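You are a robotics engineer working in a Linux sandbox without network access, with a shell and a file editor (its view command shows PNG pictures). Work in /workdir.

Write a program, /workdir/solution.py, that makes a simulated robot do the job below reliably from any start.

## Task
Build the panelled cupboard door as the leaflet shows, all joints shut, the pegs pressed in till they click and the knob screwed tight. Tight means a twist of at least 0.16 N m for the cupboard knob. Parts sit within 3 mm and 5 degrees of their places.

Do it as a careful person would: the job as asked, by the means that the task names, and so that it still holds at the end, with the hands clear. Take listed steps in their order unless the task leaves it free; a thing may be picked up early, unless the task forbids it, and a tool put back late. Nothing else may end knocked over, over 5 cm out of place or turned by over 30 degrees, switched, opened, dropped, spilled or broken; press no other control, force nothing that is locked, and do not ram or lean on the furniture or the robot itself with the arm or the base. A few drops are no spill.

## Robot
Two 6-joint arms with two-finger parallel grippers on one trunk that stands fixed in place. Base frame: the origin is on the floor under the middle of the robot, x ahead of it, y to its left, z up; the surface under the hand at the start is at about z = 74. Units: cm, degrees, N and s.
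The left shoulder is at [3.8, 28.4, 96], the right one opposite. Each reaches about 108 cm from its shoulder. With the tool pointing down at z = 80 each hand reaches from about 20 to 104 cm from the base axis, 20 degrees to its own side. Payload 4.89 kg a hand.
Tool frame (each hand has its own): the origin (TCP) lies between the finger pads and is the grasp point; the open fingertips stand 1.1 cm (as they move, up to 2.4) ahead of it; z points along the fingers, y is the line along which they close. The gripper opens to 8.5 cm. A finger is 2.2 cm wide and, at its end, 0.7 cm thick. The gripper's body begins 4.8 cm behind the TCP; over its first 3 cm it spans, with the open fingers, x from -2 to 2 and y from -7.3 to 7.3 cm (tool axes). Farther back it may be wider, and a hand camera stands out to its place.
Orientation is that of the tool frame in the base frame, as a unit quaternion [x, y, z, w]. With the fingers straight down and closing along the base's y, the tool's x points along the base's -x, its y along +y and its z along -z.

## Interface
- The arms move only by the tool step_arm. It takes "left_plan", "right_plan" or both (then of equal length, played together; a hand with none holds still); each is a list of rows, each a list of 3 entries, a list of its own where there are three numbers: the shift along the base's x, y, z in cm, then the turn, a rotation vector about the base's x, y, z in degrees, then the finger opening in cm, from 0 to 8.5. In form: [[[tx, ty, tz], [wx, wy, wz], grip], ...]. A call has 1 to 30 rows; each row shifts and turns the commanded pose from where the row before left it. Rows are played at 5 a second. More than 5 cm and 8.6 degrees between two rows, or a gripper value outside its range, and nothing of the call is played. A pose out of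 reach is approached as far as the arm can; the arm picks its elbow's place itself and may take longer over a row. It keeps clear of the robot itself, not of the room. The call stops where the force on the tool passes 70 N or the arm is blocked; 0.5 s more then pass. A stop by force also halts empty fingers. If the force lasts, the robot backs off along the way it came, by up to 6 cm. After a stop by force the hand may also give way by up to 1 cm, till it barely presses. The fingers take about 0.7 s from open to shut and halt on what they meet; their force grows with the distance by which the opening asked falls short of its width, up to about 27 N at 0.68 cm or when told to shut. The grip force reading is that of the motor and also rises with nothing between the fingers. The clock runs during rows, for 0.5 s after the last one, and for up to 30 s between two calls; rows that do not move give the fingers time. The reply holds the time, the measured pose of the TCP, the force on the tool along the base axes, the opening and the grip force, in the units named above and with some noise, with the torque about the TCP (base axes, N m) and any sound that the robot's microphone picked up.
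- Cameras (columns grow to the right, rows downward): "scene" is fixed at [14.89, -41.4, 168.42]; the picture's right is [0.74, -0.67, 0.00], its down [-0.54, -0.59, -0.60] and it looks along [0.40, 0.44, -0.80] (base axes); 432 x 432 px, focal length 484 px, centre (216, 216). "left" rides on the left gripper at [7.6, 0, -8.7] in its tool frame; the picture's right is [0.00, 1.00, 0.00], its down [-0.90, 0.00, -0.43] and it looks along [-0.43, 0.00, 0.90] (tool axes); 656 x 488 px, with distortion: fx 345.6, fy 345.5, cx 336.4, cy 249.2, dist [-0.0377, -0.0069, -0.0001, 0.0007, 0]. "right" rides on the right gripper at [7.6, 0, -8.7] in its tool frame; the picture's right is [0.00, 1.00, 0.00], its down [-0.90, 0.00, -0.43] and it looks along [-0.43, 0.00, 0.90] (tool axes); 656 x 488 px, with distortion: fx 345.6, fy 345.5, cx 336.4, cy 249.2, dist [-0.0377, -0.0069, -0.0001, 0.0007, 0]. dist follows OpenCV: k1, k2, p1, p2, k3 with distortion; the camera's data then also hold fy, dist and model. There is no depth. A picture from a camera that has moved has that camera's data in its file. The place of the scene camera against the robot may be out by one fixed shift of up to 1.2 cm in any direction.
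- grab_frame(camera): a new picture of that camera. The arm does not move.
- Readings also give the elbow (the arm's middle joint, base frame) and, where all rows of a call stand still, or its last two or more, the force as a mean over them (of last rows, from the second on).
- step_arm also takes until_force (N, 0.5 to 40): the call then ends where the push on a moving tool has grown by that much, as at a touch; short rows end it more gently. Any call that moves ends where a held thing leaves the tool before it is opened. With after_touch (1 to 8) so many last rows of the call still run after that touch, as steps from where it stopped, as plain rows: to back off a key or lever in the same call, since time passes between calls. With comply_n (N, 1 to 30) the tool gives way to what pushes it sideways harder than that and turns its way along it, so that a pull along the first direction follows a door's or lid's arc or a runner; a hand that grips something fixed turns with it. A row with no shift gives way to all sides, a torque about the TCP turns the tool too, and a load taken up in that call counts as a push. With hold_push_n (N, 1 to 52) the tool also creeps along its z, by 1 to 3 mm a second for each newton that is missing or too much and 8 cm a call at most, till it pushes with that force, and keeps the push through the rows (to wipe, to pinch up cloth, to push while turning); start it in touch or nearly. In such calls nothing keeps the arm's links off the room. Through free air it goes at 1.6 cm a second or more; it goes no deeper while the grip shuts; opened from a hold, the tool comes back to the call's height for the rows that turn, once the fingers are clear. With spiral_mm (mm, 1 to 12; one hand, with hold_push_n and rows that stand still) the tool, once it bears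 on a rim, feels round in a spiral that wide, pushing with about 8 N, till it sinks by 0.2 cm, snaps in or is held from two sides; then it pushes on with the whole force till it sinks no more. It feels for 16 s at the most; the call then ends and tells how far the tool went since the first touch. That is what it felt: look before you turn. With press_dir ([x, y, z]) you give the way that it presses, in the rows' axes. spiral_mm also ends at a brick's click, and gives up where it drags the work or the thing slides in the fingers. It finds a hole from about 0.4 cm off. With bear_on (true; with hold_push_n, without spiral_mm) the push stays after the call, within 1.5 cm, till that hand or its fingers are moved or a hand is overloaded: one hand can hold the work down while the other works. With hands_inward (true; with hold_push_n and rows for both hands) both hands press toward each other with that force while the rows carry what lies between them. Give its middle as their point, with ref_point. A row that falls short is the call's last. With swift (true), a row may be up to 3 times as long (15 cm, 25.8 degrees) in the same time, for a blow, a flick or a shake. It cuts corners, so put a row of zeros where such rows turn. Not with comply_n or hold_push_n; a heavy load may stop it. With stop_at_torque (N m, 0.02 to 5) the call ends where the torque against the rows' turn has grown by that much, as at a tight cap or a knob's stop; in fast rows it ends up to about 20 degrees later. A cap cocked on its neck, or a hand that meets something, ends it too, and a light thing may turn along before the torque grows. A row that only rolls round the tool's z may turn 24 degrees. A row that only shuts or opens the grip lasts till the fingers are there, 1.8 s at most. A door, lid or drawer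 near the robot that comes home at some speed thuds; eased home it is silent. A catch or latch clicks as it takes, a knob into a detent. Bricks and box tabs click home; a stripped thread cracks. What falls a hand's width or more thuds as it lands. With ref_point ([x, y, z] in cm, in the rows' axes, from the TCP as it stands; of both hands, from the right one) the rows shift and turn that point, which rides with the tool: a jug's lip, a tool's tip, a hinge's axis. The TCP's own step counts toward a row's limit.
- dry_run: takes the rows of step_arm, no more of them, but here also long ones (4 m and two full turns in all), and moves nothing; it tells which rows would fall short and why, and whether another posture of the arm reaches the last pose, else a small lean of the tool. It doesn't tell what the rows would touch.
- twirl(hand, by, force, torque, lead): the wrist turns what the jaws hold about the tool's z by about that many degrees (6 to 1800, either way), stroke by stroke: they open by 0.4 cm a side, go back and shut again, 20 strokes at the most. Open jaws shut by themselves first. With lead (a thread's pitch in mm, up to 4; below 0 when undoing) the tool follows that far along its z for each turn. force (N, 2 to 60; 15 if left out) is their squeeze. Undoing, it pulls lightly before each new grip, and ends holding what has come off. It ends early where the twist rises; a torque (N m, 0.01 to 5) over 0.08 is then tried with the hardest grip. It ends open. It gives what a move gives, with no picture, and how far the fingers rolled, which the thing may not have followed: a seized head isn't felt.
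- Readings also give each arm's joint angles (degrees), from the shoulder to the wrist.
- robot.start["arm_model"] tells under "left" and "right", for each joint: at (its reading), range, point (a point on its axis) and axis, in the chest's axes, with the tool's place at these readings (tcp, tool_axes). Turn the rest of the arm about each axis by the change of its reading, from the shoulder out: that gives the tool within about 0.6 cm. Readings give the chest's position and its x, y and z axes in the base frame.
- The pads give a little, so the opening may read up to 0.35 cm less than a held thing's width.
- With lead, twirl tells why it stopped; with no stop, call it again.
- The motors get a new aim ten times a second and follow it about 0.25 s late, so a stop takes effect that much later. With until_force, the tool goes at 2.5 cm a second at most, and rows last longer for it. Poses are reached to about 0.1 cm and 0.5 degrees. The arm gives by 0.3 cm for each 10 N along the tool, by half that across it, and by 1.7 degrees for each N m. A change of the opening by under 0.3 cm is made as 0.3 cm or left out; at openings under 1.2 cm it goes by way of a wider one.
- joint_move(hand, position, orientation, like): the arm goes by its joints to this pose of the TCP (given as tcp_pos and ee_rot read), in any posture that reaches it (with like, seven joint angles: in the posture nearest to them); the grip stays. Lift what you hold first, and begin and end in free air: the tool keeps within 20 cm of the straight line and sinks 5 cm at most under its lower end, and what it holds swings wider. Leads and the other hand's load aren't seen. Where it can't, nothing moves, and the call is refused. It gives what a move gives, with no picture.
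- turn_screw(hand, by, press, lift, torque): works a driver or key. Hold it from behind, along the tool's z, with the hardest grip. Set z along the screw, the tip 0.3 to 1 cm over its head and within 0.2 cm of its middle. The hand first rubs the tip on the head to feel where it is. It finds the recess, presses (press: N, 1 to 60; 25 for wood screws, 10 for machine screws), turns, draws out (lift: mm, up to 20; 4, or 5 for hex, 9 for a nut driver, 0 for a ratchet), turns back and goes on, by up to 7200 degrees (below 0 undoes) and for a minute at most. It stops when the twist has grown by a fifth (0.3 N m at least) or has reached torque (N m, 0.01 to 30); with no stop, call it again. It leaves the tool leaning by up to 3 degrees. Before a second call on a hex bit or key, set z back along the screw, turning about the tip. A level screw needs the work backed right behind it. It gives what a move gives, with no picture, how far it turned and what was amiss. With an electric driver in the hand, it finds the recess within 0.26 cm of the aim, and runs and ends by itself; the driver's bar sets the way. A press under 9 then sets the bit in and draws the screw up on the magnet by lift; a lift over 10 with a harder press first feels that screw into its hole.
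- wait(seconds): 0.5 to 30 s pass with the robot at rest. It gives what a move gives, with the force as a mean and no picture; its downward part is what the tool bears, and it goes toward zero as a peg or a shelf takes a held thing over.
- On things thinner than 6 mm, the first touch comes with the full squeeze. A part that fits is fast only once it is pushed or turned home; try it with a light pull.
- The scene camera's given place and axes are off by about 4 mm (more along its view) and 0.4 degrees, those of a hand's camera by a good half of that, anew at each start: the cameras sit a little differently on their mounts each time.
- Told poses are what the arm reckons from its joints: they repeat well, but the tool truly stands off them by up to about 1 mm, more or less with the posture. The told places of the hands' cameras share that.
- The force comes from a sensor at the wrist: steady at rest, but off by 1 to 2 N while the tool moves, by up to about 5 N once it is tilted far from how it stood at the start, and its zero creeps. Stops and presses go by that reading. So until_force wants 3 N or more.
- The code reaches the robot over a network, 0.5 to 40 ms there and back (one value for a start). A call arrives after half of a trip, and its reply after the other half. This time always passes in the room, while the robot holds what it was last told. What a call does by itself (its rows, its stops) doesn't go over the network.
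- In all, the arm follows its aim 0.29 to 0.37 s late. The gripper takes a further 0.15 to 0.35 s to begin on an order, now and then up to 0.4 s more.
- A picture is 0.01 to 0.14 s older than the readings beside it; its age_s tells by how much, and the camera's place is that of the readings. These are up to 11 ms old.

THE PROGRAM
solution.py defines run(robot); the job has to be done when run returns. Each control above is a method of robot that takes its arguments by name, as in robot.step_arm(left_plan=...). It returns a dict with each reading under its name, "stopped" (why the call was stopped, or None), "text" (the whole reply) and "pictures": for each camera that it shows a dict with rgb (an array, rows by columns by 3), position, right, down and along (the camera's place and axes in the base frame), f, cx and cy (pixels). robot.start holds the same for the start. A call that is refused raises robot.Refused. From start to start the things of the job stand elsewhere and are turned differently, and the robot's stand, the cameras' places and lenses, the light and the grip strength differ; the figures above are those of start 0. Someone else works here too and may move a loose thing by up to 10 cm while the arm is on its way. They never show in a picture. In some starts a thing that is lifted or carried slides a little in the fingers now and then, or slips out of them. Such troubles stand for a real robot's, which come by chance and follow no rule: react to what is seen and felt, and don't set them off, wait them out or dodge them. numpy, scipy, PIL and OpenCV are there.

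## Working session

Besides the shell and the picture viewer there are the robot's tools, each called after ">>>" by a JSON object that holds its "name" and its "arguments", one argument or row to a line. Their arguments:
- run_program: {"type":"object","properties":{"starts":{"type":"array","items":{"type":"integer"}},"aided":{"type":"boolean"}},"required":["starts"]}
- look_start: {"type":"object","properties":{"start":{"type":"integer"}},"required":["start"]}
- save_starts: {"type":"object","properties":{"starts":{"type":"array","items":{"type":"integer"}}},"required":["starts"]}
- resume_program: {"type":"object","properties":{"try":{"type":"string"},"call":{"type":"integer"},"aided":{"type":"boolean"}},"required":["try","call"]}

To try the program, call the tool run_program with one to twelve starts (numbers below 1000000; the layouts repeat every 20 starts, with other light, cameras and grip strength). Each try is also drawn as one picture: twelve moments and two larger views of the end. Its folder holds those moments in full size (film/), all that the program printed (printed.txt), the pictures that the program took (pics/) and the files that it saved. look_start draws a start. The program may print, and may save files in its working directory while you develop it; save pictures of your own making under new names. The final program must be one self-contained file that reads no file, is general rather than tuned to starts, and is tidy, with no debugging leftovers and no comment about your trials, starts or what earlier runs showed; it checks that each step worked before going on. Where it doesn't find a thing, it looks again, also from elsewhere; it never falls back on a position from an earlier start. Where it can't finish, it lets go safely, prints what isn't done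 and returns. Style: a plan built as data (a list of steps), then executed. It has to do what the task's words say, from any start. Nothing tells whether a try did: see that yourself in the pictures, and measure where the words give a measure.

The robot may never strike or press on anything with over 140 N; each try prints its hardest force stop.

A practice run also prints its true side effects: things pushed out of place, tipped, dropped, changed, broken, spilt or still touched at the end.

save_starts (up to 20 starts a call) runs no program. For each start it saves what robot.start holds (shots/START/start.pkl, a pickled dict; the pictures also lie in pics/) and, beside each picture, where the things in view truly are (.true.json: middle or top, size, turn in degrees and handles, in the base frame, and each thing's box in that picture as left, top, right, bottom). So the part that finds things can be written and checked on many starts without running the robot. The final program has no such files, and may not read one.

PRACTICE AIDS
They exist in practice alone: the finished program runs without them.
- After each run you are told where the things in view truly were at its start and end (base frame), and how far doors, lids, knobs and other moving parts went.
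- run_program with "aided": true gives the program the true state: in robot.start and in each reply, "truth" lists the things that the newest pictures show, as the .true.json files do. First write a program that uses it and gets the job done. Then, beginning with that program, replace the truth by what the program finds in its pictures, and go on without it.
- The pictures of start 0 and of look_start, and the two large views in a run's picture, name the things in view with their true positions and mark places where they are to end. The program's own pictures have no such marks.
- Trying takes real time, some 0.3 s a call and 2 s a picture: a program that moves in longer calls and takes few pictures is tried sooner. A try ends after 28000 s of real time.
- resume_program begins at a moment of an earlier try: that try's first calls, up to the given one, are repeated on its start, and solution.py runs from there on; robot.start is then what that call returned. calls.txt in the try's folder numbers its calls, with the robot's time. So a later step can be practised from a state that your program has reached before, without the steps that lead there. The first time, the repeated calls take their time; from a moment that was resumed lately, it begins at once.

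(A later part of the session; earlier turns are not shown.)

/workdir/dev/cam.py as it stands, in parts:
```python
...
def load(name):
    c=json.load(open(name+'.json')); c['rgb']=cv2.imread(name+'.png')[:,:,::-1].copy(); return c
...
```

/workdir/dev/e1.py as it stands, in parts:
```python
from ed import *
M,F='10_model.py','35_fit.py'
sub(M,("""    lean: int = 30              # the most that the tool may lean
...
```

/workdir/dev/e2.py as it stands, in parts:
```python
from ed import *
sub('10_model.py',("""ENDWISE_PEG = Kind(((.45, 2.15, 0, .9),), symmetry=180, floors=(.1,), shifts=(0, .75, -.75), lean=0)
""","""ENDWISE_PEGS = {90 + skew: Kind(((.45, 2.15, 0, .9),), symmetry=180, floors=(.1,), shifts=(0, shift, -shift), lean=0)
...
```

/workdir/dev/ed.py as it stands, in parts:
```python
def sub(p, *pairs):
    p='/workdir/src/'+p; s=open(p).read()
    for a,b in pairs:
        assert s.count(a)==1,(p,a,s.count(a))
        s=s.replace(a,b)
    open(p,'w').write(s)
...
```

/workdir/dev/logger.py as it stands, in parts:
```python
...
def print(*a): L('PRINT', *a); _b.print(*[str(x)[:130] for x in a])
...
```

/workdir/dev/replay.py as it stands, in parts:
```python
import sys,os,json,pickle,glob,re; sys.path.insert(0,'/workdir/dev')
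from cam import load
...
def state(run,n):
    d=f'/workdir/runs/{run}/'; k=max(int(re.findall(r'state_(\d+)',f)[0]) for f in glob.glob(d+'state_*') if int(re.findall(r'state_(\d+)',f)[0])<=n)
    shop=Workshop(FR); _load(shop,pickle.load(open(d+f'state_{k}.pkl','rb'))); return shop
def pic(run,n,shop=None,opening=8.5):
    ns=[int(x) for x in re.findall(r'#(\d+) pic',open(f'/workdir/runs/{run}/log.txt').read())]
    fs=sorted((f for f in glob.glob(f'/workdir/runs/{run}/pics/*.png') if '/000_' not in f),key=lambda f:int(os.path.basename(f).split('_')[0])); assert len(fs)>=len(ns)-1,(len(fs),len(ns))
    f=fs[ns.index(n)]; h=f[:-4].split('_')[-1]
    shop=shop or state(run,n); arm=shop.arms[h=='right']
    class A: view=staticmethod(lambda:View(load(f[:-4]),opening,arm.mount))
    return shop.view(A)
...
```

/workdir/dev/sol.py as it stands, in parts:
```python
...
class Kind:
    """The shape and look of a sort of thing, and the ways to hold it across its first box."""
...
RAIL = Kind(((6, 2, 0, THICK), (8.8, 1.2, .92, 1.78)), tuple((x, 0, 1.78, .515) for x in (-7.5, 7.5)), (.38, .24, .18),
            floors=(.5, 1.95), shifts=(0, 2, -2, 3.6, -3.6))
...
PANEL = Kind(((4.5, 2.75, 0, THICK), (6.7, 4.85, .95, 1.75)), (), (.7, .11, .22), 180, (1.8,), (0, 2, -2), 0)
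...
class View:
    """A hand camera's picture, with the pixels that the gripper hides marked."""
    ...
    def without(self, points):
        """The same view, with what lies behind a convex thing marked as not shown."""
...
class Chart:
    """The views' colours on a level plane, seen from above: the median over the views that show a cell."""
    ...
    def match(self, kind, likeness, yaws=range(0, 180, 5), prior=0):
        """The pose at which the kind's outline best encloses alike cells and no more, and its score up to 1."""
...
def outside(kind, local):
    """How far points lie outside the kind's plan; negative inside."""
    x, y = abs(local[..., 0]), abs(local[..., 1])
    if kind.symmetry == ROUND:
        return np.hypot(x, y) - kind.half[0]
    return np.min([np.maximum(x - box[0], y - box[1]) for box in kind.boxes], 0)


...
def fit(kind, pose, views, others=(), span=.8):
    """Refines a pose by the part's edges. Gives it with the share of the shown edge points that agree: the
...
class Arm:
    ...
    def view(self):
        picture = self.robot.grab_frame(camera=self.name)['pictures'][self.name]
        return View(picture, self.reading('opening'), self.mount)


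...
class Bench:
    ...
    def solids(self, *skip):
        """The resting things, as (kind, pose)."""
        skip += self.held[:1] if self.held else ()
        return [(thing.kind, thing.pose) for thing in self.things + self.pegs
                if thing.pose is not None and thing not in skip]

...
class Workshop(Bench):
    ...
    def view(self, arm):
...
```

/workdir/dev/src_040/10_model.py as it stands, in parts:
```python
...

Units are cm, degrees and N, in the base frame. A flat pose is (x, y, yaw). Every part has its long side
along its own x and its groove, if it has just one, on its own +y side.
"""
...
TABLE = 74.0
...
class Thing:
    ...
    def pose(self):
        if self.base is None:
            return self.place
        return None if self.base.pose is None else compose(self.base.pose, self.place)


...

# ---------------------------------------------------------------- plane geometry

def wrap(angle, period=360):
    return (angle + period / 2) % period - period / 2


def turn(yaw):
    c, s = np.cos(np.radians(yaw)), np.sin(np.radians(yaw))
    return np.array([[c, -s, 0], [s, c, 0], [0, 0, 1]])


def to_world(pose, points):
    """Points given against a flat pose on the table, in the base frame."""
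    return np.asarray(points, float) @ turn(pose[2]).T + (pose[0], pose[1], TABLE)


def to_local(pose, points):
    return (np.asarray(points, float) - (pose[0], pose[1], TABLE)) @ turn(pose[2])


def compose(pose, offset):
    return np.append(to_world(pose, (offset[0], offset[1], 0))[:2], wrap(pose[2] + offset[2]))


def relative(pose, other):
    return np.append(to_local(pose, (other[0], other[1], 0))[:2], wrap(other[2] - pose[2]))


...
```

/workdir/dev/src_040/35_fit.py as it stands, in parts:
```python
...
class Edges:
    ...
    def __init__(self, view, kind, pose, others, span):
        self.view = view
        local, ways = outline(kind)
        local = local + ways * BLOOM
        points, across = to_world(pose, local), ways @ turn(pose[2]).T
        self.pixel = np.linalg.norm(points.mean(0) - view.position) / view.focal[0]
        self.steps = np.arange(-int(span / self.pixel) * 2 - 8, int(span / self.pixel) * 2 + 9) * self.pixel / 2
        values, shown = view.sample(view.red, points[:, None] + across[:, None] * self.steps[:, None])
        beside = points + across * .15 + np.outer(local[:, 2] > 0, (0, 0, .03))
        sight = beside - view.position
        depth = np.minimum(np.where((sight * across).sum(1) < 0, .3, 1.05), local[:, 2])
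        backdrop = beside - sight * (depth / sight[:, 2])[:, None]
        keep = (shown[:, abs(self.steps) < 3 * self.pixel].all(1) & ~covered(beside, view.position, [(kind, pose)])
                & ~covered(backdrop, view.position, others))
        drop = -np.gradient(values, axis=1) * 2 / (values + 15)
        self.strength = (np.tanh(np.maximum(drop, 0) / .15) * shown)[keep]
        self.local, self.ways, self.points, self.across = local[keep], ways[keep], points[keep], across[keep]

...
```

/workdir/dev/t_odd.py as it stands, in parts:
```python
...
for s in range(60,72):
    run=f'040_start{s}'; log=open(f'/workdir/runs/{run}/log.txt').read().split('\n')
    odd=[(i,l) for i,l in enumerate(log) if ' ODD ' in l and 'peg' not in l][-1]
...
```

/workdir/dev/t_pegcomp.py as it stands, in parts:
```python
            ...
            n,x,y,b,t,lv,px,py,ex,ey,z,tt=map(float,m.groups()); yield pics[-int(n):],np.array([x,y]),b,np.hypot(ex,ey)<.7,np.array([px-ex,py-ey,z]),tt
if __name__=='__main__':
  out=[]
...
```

View /workdir/view/a.png

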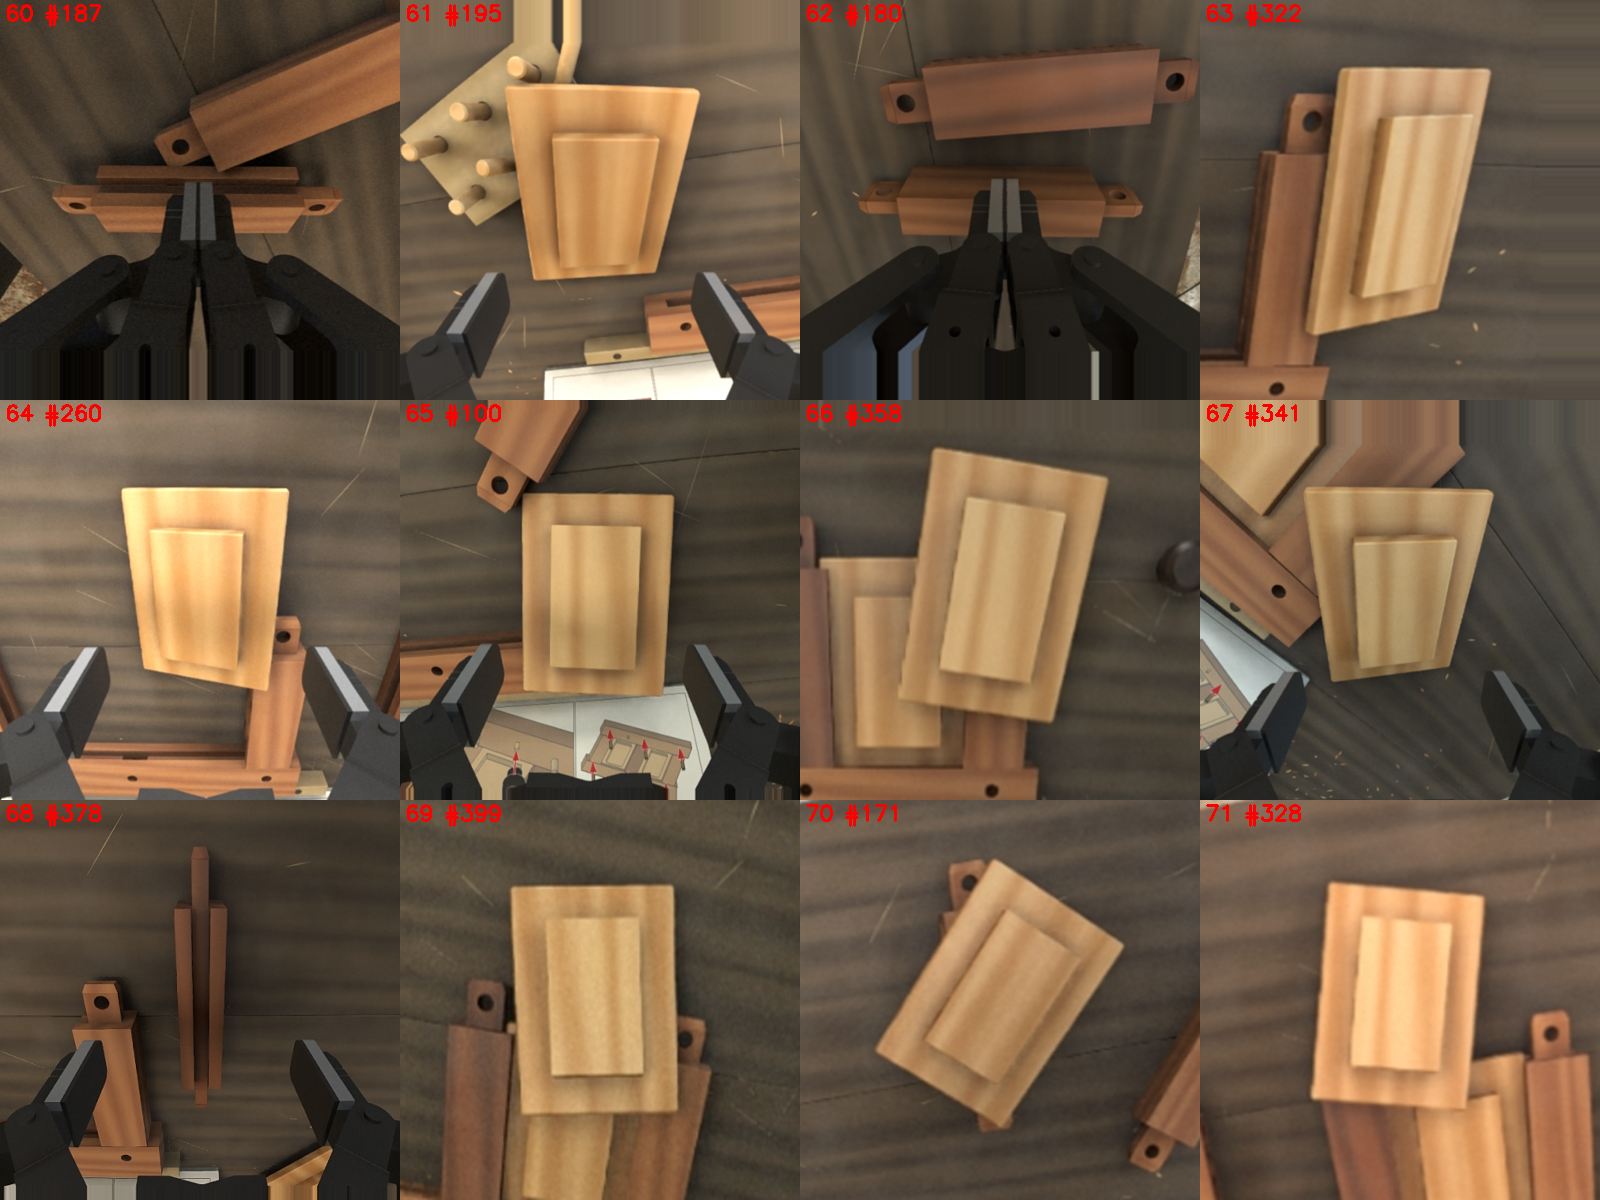

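```bash
cd /workdir; cat dev/ed.py; ls runs/040_start61/pics | head -8; cd dev; python3 - <<'E'
from ed import *
sub('10_model.py',
('''Units are cm, degrees and N, in the base frame. A flat pose is (x, y, yaw). Every part has its long side
along its own x and its groove, if it has just one, on its own +y side.''',
'''Units are cm, degrees and N, in the base frame. A flat pose is (x, y, yaw); that of a part which lies on others goes
on with its rise over the table and its tilt about the base's x and y. Every part has its long side along its own x
and its groove, if it has just one, on its own +y side.'''),
('''def to_world(pose, points):
    """Points given against a flat pose on the table, in the base frame."""
    return np.asarray(points, float) @ turn(pose[2]).T + (pose[0], pose[1], TABLE)


def to_local(pose, points):
    return (np.asarray(points, float) - (pose[0], pose[1], TABLE)) @ turn(pose[2])


def compose(pose, offset):
    return np.append(to_world(pose, (offset[0], offset[1], 0))[:2], wrap(pose[2] + offset[2]))


def relative(pose, other):
    return np.append(to_local(pose, (other[0], other[1], 0))[:2], wrap(other[2] - pose[2]))
''','''def frame(pose):
    """A pose's axes and origin."""
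    if len(pose) == 3:
        return turn(pose[2]), (pose[0], pose[1], TABLE)
    tilt = Rotation.from_rotvec((*pose[4:], 0), degrees=True).as_matrix()
    return tilt @ turn(pose[2]), (pose[0], pose[1], TABLE + pose[3])


def to_world(pose, points):
    axes, origin = frame(pose)
    return np.asarray(points, float) @ axes.T + origin


def to_local(pose, points):
    axes, origin = frame(pose)
    return (np.asarray(points, float) - origin) @ axes


def compose(pose, offset):
    x, y, z = to_world(pose, (offset[0], offset[1], 0))
    return np.array([x, y, wrap(pose[2] + offset[2]), z - TABLE, *pose[4:]])[:len(pose)]


def relative(pose, other):
    return np.append(to_local(pose, frame(other)[1])[:2], wrap(other[2] - pose[2]))
'''),
('# ---------------------------------------------------------------- plane geometry','# ---------------------------------------------------------------- geometry'))
sub('35_fit.py',("ways @ turn(pose[2]).T\n        self.pixel","ways @ frame(pose)[0].T\n        self.pixel"))
E
cd ..; ./build.sh; grep -n "ODD\|DROP\|PRINT" runs/039_start106/log.txt | head; awk '/DROP panel 7 18/{on=1} on' runs/040_start64/log.txt | grep -v "pic" | head -40 | cut -c1-170
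```

```text
def sub(p, *pairs):
    p='/workdir/src/'+p; s=open(p).read()
    for a,b in pairs:
        assert s.count(a)==1,(p,a,s.count(a))
        s=s.replace(a,b)
    open(p,'w').write(s)
def span(p,a,b,new):
    p='/workdir/src/'+p; s=open(p).read(); i=s.index(a); j=s.index(b,i) if b else len(s)
    open(p,'w').write(s[:i]+new+s[j:])
000_left.json
000_left.png
000_right.json
000_right.png
000_scene.json
000_scene.png
005_right.json
005_right.png
132: 164.7 PRINT left rail: stopped in row 12 (left hand): the held thing left the tool; the commanded pose is now the measured one
376: 453.4 PRINT right panel: stopped in row 8 (left hand): the held thing left the tool; the commanded pose is now the measured one
423: 496.8 PRINT right panel: the fingers met something on their way down to the panel
467: 536.6 PRINT right panel: the fingers met something on their way down to the panel
511: 576.8 PRINT right panel: the fingers met something on their way down to the panel
554: 615.9 PRINT right panel: the fingers met something on their way down to the panel
597: 655.3 PRINT right panel: the fingers met something on their way down to the panel
600: 659.5 PRINT Not done: right panel, knob stile, joints shut, left peg of the hinge stile, middle peg of the hinge stile, right peg of the hinge stile, left peg of the knob stile, middle peg of the knob stile, right peg of the knob stile, knob set, knob tight, door square
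 208.7 DROP panel 7 18
 213.0   #129 _slipping l p[55.65, 41.53, 84.24] y14.8 l-0.1 F[-0.2, -0.9, 0.3] g8.51   
 214.6   #130 _slipping l p[55.65, 41.52, 84.24] y15.2 l-0.1 F[0.0, -0.6, -0.2] g0.0   
 214.6 PRINT right rail: the panel has left the fingers
 216.2   #131 let_go l p[55.65, 41.52, 84.24] y15.2 l-0.1 F[0.0, -0.8, -0.2] g5.99   
 217.5   #132 let_go l p[55.61, 41.5, 90.81] y15.1 l0.3 F[0.2, -0.7, -0.1] g5.99   
 218.5   #133 rise l p[55.61, 41.52, 90.79] y15.2 l0.1 F[0.2, -0.1, -0.4] g5.99   
 221.4   #134 _slipping l p[56.97, 11.03, 109.93] y-10.2 l-9.9 F[0.3, 0.2, -0.3] g8.51   
 221.4 ODD raised panel [60.6, 16.7, 76.1] 89.0 16
 223.4   #136 _slipping l p[75.14, 11.02, 108.02] y-10.1 l0.0 F[0.2, 0.3, -0.1] g8.51   
 225.9   #138 _slipping l p[74.91, 41.96, 108.02] y-10.1 l0.1 F[0.1, -0.3, 0.7] g8.51   
 227.9   #140 _slipping l p[57.04, 42.0, 110.05] y-9.8 l-9.9 F[0.5, -0.3, 0.1] g8.51   
 229.6   #142 _slipping l p[49.95, 51.97, 104.01] y0.2 l-0.1 F[0.6, -0.4, -0.1] g8.51   
 232.7   #143 _slipping r p[56.91, -10.97, 110.07] y-9.8 l-10.0 F[-0.7, 0.0, -0.6] g8.51   
 234.7   #145 _slipping r p[75.05, -11.06, 107.96] y-10.2 l-0.3 F[-0.4, 0.0, 0.3] g8.51   
 237.4   #147 _slipping r p[74.94, -42.03, 108.05] y-10.1 l0.2 F[-1.0, -0.2, 0.1] g8.51   
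 239.4   #149 _slipping r p[56.95, -41.95, 109.96] y-9.9 l-9.9 F[-0.2, -0.3, -0.1] g8.51   
 239.4 measure hinge stile [79.46, 9.78, 90.24] -> [79.49, 9.7, 90.41] q0.74 err [-0.01, -0.0] 0.4 tilt 0
 239.4 measure knob stile [71.65, -28.06, -169.74] -> [71.62, -28.04, -169.73] q0.88 err [0.12, -0.14] 0.3 tilt 0
 239.4 measure panel [64.32, -1.86, 168.19] -> None q0.02 
 239.4 measure panel [81.86, 47.57, 173.19] -> [81.86, 47.57, 173.13] q0.94 err [-0.14, 0.07] 0.1 tilt 0
 239.4 measure peg block [70.79, -15.91, -85.84] -> [70.83, -15.91, -86.0] q0.80 
 239.4 measure dark rail [69.11, 34.1, 0.14] -> [69.12, 34.04, 0.17] q0.68 err [-0.08, 0.04] 0.2 tilt 0
 239.4 measure end rail [59.77, 53.54, 148.18] -> [59.75, 53.58, 148.08] q0.94 err [-0.05, 0.08] -179.9 tilt 0
 239.4 measure end rail [71.21, 22.32, -179.72] -> [71.24, 22.23, -180.22] q0.65 err [-0.06, 0.03] -0.2 tilt 0
 239.4 measure knob [53.73, -17.3, 0.0] -> [53.68, -17.35, 0.0] q0.68 err [0.08, -0.05] -0.0 tilt 0
 239.4 found panel [60.64, 16.82, 178.48] err [0.04, 0.12] -0.5 tilt 16
 245.8   #151 _slipping r p[71.69, 9.73, 94.97] y0.6 l-0.3 F[-0.4, -0.3, 0.5] g8.51   
 245.8 measure hinge stile [79.49, 9.7, 90.41] -> [79.64, 9.67, 89.79] q0.44 err [0.14, -0.03] -0.2 tilt 0
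 245.8 measure end rail [71.24, 22.23, -180.22] -> [71.45, 22.25, 179.91] q0.59 err [0.15, 0.05] -0.1 tilt 0
 245.8 door right [-0.01, 0.0, -0.48] lr[-0.04, 0.05, 0.13]
 245.8 STEP right rail
 250.3   #153 _slipping r p[49.94, -51.99, 104.01] y0.2 l0.1 F[-0.3, 0.2, -0.4] g8.51   
 252.7   #154 _slipping l p[57.9, 50.63, 82.91] y57.8 l-0.1 F[0.0, -0.3, 0.2] g0.0   
 252.7 measure end rail [59.75, 53.58, 148.08] -> [59.77, 53.61, 148.31] q0.92 err [-0.03, 0.11] -179.7 tilt 0
 252.7 groove 1 0.04
 258.5   #156 _slipping l p[61.53, 56.61, 82.9] y-121.7 l0.1 F[0.2, -0.4, 0.4] g0.0   
 258.5 measure end rail [59.77, 53.61, 148.31] -> [59.73, 53.49, 148.16] q0.92 err [-0.07, -0.01] -179.8 tilt 0
 258.5 groove -1 0.66
 258.5 grooved [59.73, 53.49, 328.16] True err [-0.07, -0.01] 0.2 tilt 0
```

```bash
cd /workdir; cat > dev/falls.py <<'E'
import sys; sys.path.insert(0,'/workdir/dev')
from replay import *
def cases(runs):
    for run in runs:
        text=open(f'/workdir/runs/{run}/log.txt').read(); log=text.split('\n')
        alln=[int(x) for x in re.findall(r'#(\d+) pic',text)]
        fs=sorted((f for f in glob.glob(f'/workdir/runs/{run}/pics/*.png') if '/000_' not in f),key=lambda f:int(os.path.basename(f).split('_')[0]))
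        for i,l in enumerate(log):
            if ' PRINT ' in l and ('has left the fingers' in l or 'left the tool' in l):
                name=[x for x in log[:i] if ' grasped ' in x][-1].split('grasped ')[1]; name=re.match(r'(.*?) (left|right) ',name).group(1)
                if name in('peg','knob'): continue
                ns=[];j=i
                while len(ns)<8 and j<len(log)-1:
                    j+=1; ns+=[int(x) for x in re.findall(r'#(\d+) pic',log[j])]
                if len(ns)<8: continue
                odd=[x for x in log[i:j+2] if ' ODD ' in x and 'peg' not in x]
                ms=[];found=[]; j+=1
                while j<len(log) and not re.search(r'#\d+',log[j]):
                    if m:=re.search(r'measure (.*?) (\[.*?\]) -> (None|\[.*?\]) q([\d.]+)',log[j]): ms.append((m[1],np.array(json.loads(m[2])),m[3]!='None' and np.array(json.loads(m[3])),float(m[4])))
                    if ' found ' in log[j]: found.append(log[j].split(' found ')[1])
                    j+=1
                shop=state(run,ns[0]); lost=min((k for k in range(len(ms)) if ms[k][0]==name),key=lambda k:ms[k][3])
                free=[t for t in shop.things[1:] if t.base is None]
                for k,(t,m) in enumerate(zip(free,ms)):
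                    assert t.name==m[0]; t.place=m[1]
                    if k==lost: part=t
                old=part.place; part.place=None
                def views():
                    out=[]
                    for n in ns:
                        f=fs[alln.index(n)]; arm=shop.arms[f.endswith('right.png')]
                        class A: view=staticmethod(lambda:View(load(f[:-4]),8.5,arm.mount))
                        out.append(shop.view(A).without(shop.leaflet.points))
                    return out
                truth=odd[-1].split('ODD ')[1] if odd else next((f for f in found if f.startswith(name)),f'same {ms[lost][2]}')
                yield run,ns[0],shop,part,views,truth,bool(odd)
R40=[f'040_start{s}' for s in range(60,72)]; R39=[f'039_start{s}' for s in range(100,112)]
if __name__=='__main__':
    for run,n,shop,part,views,truth,odd in cases(R40+R39): print(run,n,part.name,'|',truth)
E
OMP_NUM_THREADS=1 python3 dev/falls.py
```

```text
040_start60 80 hinge stile | same [ 66.56   4.31 136.65]
040_start60 167 end rail | end rail [63.2, 16.1, 76.1] -115.0 29
040_start61 112 end rail | end rail [72.04, 28.89, 12.04] err [0.14, -0.01] -180.0 tilt 0
040_start61 175 panel | raised panel [72.1, -1.2, 76.7] 80.0 15
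040_start62 160 end rail | end rail [51.3, 30.6, 76.0] 84.0 90
040_start63 157 end rail | end rail [62.73, 9.6, 167.25] err [-0.07, -0.1] -179.8 tilt 0
040_start63 247 dark rail | dark rail [60.95, 32.72, -1.23] err [-0.05, -0.08] -0.2 tilt 0
040_start63 305 panel | raised panel [67.9, 18.6, 76.1] 93.0 18
040_start64 135 panel | raised panel [60.6, 16.7, 76.1] 89.0 16
040_start64 215 end rail | raised panel [60.6, 16.5, 76.1] 90.0 16
040_start65 82 panel | raised panel [63.6, 10.2, 76.9] 83.0 19
040_start66 127 panel | panel [57.13, -11.9, 11.16] err [0.03, -0.0] 0.2 tilt 0
040_start66 212 dark rail | dark rail [62.78, 15.26, 147.38] err [-0.02, -0.04] -0.6 tilt 0
040_start66 270 panel | panel [55.91, -10.26, -2.13] err [0.01, -0.06] -0.1 tilt 0
040_start66 329 panel | raised panel [66.7, 21.0, 78.0] 82.0 0
040_start67 142 end rail | end rail [72.43, 4.61, 170.29] err [0.13, 0.01] -179.7 tilt 0
040_start67 204 dark rail | dark middle rail [67.5, 19.6, 77.2] 68.0 18
040_start67 265 panel | panel [65.69, -18.92, 67.8] err [-0.01, -0.02] -0.2 tilt 0
040_start67 321 panel | raised panel [78.6, 23.4, 76.9] 137.0 18
040_start68 83 hinge stile | hinge stile [65.56, 3.09, 59.06] err [-0.04, -0.01] 0.1 tilt 0
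040_start68 172 end rail | end rail [56.57, 16.53, 62.15] err [-0.03, -0.07] -179.9 tilt 0
040_start68 242 end rail | end rail [54.7, 16.44, 49.39] err [-0.1, -0.06] 0.4 tilt 0
040_start68 273 end rail | same [54.32 16.3  50.37]
040_start68 327 dark rail | same [ 55.17  30.75 170.88]
040_start68 358 dark rail | dark middle rail [58.4, 21.0, 76.0] -140.0 90
040_start69 126 panel | same [ 63.3   -6.59 178.31]
040_start69 212 dark rail | same [67.23 26.38  4.78]
040_start69 270 panel | panel [63.78, -15.47, 12.5] err [-0.02, -0.07] -0.5 tilt 0
040_start69 370 panel | raised panel [67.5, 13.9, 76.7] -79.0 17
040_start70 82 panel | raised panel [55.4, 20.3, 78.0] 46.0 0
040_start71 129 end rail | end rail [57.27, -5.98, 89.58] err [-0.03, -0.08] -0.4 tilt 0
040_start71 202 dark rail | dark rail [56.27, 14.82, 7.0] err [-0.03, 0.02] -0.0 tilt 0
040_start71 257 panel | panel [52.13, -28.4, 8.48] err [-0.07, 0.0] 0.5 tilt 0
040_start71 319 panel | raised panel [54.8, -4.8, 76.3] 75.0 13
039_start103 136 panel | panel [63.62, -21.06, 40.36] 
039_start106 100 end rail | end rail [67.12, 22.09, 22.75] 
039_start106 269 panel | panel [73.43, 30.44, 157.27] 
039_start108 198 panel | same [ 53.95 -28.71  -6.43]
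039_start108 270 panel | same [83.01 34.34 53.96]
039_start110 238 panel | same [ 83.92  32.58 144.31]
039_start111 226 panel | panel [50.7, -6.07, 160.44] 
```

```bash
cd /workdir; cat > dev/t_f1.py <<'E'
from falls import *
tiles=[]
for run,n,shop,part,views,truth,odd in cases(R40+['039_start106']):
    if not (odd or n==269) or (run,n)==('040_start64',215): continue
    vs=views(); kind=part.kind; solids=shop.solids()
    c=np.array(json.loads(re.search(r'\[.*?\]',truth).group(0)))
    chart=Chart(vs,shop.table+(-2,2),3); like=chart.like(kind.colour); full=like.copy()
    for k,p in solids:
        chart.shown*=outside(k,to_local(p,chart.points))>.5
    like*=chart.shown
    out=[]
    for _ in range(3):
        score,pose=chart.match(kind,like,prior=-1.*(chart.points[...,0]>shop.table[0,1]-1.5)); out.append((round(score,2),np.round(pose[:2]-c[:2],1).tolist(),pose[2]))
        like=like*(outside(kind,to_local(pose,chart.points))>0)
    print(run,n,truth,out)
    im=np.dstack([full,full*chart.shown,chart.shown*.3+full*chart.shown*.7])[::-1,::-1]; tiles.append(cv2.resize((im*255).astype(np.uint8),(520,220)))
tiles+=[tiles[0]*0]*(-len(tiles)%3)
cv2.imwrite('/workdir/view/a.png',np.vstack([np.hstack(tiles[i:i+3]) for i in range(0,len(tiles),3)]))
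E
cd dev; OMP_NUM_THREADS=1 python3 t_f1.py
```

```text
040_start60 167 end rail [63.2, 16.1, 76.1] -115.0 29 [(0.73, [-0.4, 0.0], np.float64(155.0)), (0.03, [2.0, -2.0], np.float64(170.0)), (0.02, [0.8, 2.8], np.float64(165.0))]
040_start61 175 raised panel [72.1, -1.2, 76.7] 80.0 15 [(0.4, [-0.4, 0.1], np.float64(170.0)), (0.01, [-4.0, 0.5], np.float64(65.0)), (0.01, [1.6, 38.5], np.float64(140.0))]
040_start62 160 end rail [51.3, 30.6, 76.0] 84.0 90 [(0.49, [-0.2, -0.2], np.float64(175.0)), (0.02, [-16.6, -70.6], np.float64(85.0)), (0.01, [24.6, 2.6], np.float64(125.0))]
040_start63 305 raised panel [67.9, 18.6, 76.1] 93.0 18 [(0.69, [0.1, -1.5], np.float64(0.0)), (0.04, [-0.7, -0.3], np.float64(0.0)), (0.01, [-19.5, -71.1], np.float64(145.0))]
040_start64 135 raised panel [60.6, 16.7, 76.1] 89.0 16 [(0.67, [0.1, 0.5], np.float64(0.0)), (0.01, [-0.3, -0.3], np.float64(0.0)), (0.01, [-15.1, -50.3], np.float64(90.0))]
040_start65 82 raised panel [63.6, 10.2, 76.9] 83.0 19 [(0.75, [0.3, 0.0], np.float64(170.0)), (0.02, [-28.5, -51.2], np.float64(115.0)), (0.02, [-5.7, -2.8], np.float64(125.0))]
040_start66 329 raised panel [66.7, 21.0, 78.0] 82.0 0 [(0.44, [-0.3, 0.6], np.float64(0.0)), (0.01, [-5.9, -60.6], np.float64(145.0)), (0.0, [2.1, 3.8], np.float64(130.0))]
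040_start67 204 dark middle rail [67.5, 19.6, 77.2] 68.0 18 [(0.67, [1.0, 0.0], np.float64(165.0)), (0.11, [14.2, -14.0], np.float64(85.0)), (0.1, [1.0, -0.8], np.float64(145.0))]
040_start67 321 raised panel [78.6, 23.4, 76.9] 137.0 18 [(0.52, [-0.5, -0.6], np.float64(50.0)), (0.02, [-0.1, 0.6], np.float64(40.0)), (0.01, [-24.5, -69.0], np.float64(0.0))]
040_start68 358 dark middle rail [58.4, 21.0, 76.0] -140.0 90 [(0.32, [-0.2, -0.2], np.float64(0.0)), (0.13, [13.4, -19.8], np.float64(85.0)), (0.03, [7.4, -61.0], np.float64(0.0))]
040_start69 370 raised panel [67.5, 13.9, 76.7] -79.0 17 [(0.68, [0.2, 0.1], np.float64(15.0)), (0.01, [-5.8, -57.9], np.float64(150.0)), (0.0, [-17.0, -52.3], np.float64(125.0))]
040_start70 82 raised panel [55.4, 20.3, 78.0] 46.0 0 [(0.59, [0.0, 0.1], np.float64(135.0)), (0.02, [-1.6, 1.3], np.float64(130.0)), (0.01, [-15.2, -58.7], np.float64(120.0))]
040_start71 319 raised panel [54.8, -4.8, 76.3] 75.0 13 [(0.51, [0.6, -0.3], np.float64(165.0)), (0.02, [-0.6, 0.1], np.float64(160.0)), (0.02, [-11.0, -52.7], np.float64(130.0))]
039_start106 269 panel [73.43, 30.44, 157.27]  [(0.57, [-0.4, -0.3], np.float64(155.0)), (0.01, [-27.6, -64.3], np.float64(85.0)), (0.01, [-14.4, -69.5], np.float64(25.0))]
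```

View /workdir/view/a.png

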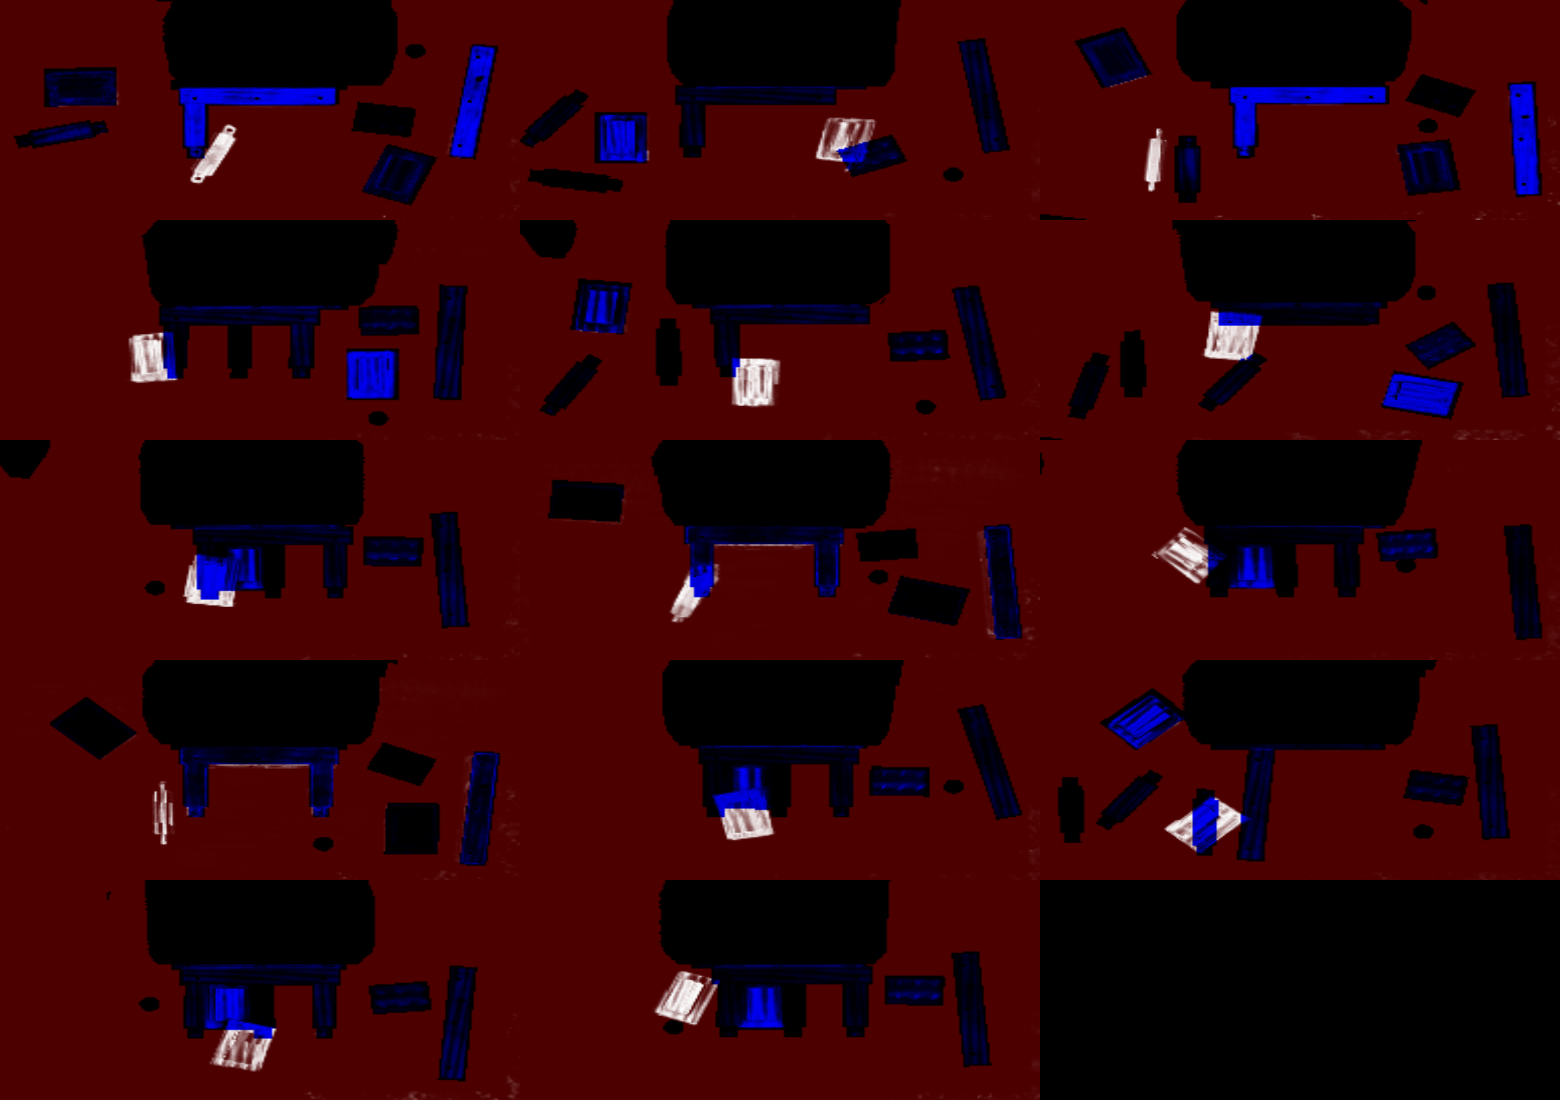

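```bash
cd /workdir; cat > dev/t_f2.py <<'E'
from falls import *
import time
EDGE=Kind(((6,1.35,0,4),(8.8,.43,.8,3.2)))
for run,n,shop,part,views,truth,odd in cases(R40+['039_start106']):
    if not (odd or n==269) or (run,n)==('040_start64',215): continue
    vs=views(); kind=part.kind; solids=shop.solids(); t0=time.time()
    c=np.array(json.loads(re.search(r'\[.*?\]',truth).group(0)))
    chart=Chart(vs,shop.table+(-2,2),3)
    for k,p in solids:
        if (k is PANEL)==(kind is PANEL): chart.shown*=outside(k,to_local(p,chart.points))>.5
    score,pose=chart.match(kind,chart.like(kind.colour),prior=-1.*(chart.points[...,0]>shop.table[0,1]-1.5))
    rests=[(0,0,0),(2.7,0,0)]+[(1.2,*(17*turn(pose[2]+a)[:2,0])) for a in range(0,360,45)]
    res=[]
    for k,rest in [(kind,r) for r in rests]+[(EDGE,(0,0,0))]*(kind.boxes==RAIL.boxes):
        p=np.append(pose,rest); p[:2]+=pose[:2]-to_world(p,(0,0,1.8))[:2]
        for span in (1.6,.4,.2):
            p,share=fit(k,p,vs,solids,span)
        res.append((share,k is EDGE,p,to_world(p,(0,0,2 if k is EDGE else 1.35))))
    print(run,n,truth,f'{score:.2f}',np.round(pose[:2]-c[:2],1),f'{time.time()-t0:.0f}s',np.round([r[0] for r in res],2))
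    for share,e,p,m in sorted(res,key=lambda r:-r[0])[:2]: print(f'      {share:.2f}',e,m,f'yaw {p[2]:.0f} tilt {np.hypot(*p[4:]):.0f}')
E
cd dev; OMP_NUM_THREADS=1 python3 t_f2.py
```

```text
040_start60 167 end rail [63.2, 16.1, 76.1] -115.0 29 0.73 [-0.4  0. ] 10s [0.93 0.44 0.45 0.4  0.92 0.93 0.93 0.93 0.95 0.49 0.37]
      0.95 False [63.13 16.31 76.31] yaw 155 tilt 28
      0.93 False [63.13 16.31 76.32] yaw 155 tilt 28
040_start61 175 raised panel [72.1, -1.2, 76.7] 80.0 15 0.41 [-0.   0.1] 9s [0.75 0.75 0.75 0.75 0.75 0.75 0.75 0.75 0.75 0.75]
      0.75 False [72.2  -1.12 76.78] yaw 169 tilt 15
      0.75 False [72.2  -1.12 76.78] yaw 169 tilt 15
040_start62 160 end rail [51.3, 30.6, 76.0] 84.0 90 0.49 [-0.2 -0.2] 8s [0.38 0.33 0.38 0.36 0.29 0.38 0.42 0.42 0.33 0.42 0.8 ]
      0.80 True [51.26 30.56 76.07] yaw 175 tilt 1
      0.42 False [51.11 29.61 77.01] yaw 174 tilt 15
040_start63 305 raised panel [67.9, 18.6, 76.1] 93.0 18 0.58 [-0.3 -0.3] 8s [0.79 0.8  0.25 0.3  0.79 0.79 0.77 0.79 0.79 0.24]
      0.80 False [67.76 18.47 76.26] yaw 4 tilt 16
      0.79 False [67.78 18.41 76.16] yaw 3 tilt 16
040_start64 135 raised panel [60.6, 16.7, 76.1] 89.0 16 0.65 [0.1 0.1] 8s [0.64 0.44 0.4  0.25 0.64 0.65 0.65 0.65 0.64 0.64]
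      0.65 False [60.59 16.67 76.11] yaw 179 tilt 17
      0.65 False [60.59 16.67 76.11] yaw 179 tilt 17
040_start65 82 raised panel [63.6, 10.2, 76.9] 83.0 19 0.72 [-0.1  0. ] 8s [0.9 0.9 0.9 0.9 0.9 0.9 0.9 0.9 0.9 0.9]
      0.90 False [63.46 10.11 76.98] yaw 173 tilt 19
      0.90 False [63.46 10.11 76.98] yaw 173 tilt 19
040_start66 329 raised panel [66.7, 21.0, 78.0] 82.0 0 0.78 [ 0.5 -0.2] 8s [0.36 0.92 0.92 0.92 0.92 0.92 0.92 0.92 0.92 0.92]
      0.92 False [66.72 20.97 78.05] yaw 172 tilt 0
      0.92 False [66.72 20.97 78.05] yaw 172 tilt 0
040_start67 204 dark middle rail [67.5, 19.6, 77.2] 68.0 18 0.67 [1. 0.] 9s [0.83 0.3  0.83 0.83 0.83 0.82 0.83 0.26 0.19 0.35 0.45]
      0.83 False [67.62 19.64 77.24] yaw 157 tilt 18
      0.83 False [67.61 19.62 77.24] yaw 157 tilt 18
040_start67 321 raised panel [78.6, 23.4, 76.9] 137.0 18 0.45 [-0.5 -0.2] 8s [0.68 0.68 0.68 0.68 0.83 0.68 0.68 0.68 0.68 0.68]
      0.83 False [78.74 23.43 76.96] yaw 46 tilt 19
      0.68 False [78.68 23.34 76.75] yaw 46 tilt 16
040_start68 358 dark middle rail [58.4, 21.0, 76.0] -140.0 90 0.32 [-0.2 -0.2] 9s [0.33 0.32 0.34 0.33 0.21 0.35 0.33 0.24 0.27 0.45 0.54]
      0.54 True [58.36 20.92 75.96] yaw 1 tilt 1
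      0.45 False [58.36 21.78 77.01] yaw 1 tilt 12
040_start69 370 raised panel [67.5, 13.9, 76.7] -79.0 17 0.69 [0.6 0.1] 8s [0.93 0.93 0.93 0.93 0.93 0.93 0.93 0.93 0.93 0.93]
      0.93 False [67.59 13.83 76.71] yaw 11 tilt 18
      0.93 False [67.59 13.83 76.71] yaw 11 tilt 18
040_start70 82 raised panel [55.4, 20.3, 78.0] 46.0 0 0.69 [0.  0.1] 7s [0.88 0.88 0.88 0.88 0.88 0.88 0.88 0.88 0.88 0.88]
      0.88 False [55.26 20.25 78.04] yaw 136 tilt 0
      0.88 False [55.26 20.25 78.04] yaw 136 tilt 0
040_start71 319 raised panel [54.8, -4.8, 76.3] 75.0 13 0.52 [ 0.2 -0.3] 7s [0.84 0.84 0.84 0.84 0.84 0.84 0.84 0.84 0.84 0.84]
      0.84 False [54.76 -4.86 76.3 ] yaw 165 tilt 14
      0.84 False [54.76 -4.86 76.3 ] yaw 165 tilt 14
039_start106 269 panel [73.43, 30.44, 157.27]  0.56 [-0.4  0.1] 8s [0.73 0.84 0.84 0.84 0.84 0.83 0.8  0.84 0.84 0.84]
      0.84 False [73.37 30.48 76.19] yaw 157 tilt 12
      0.84 False [73.37 30.48 76.19] yaw 157 tilt 12
```

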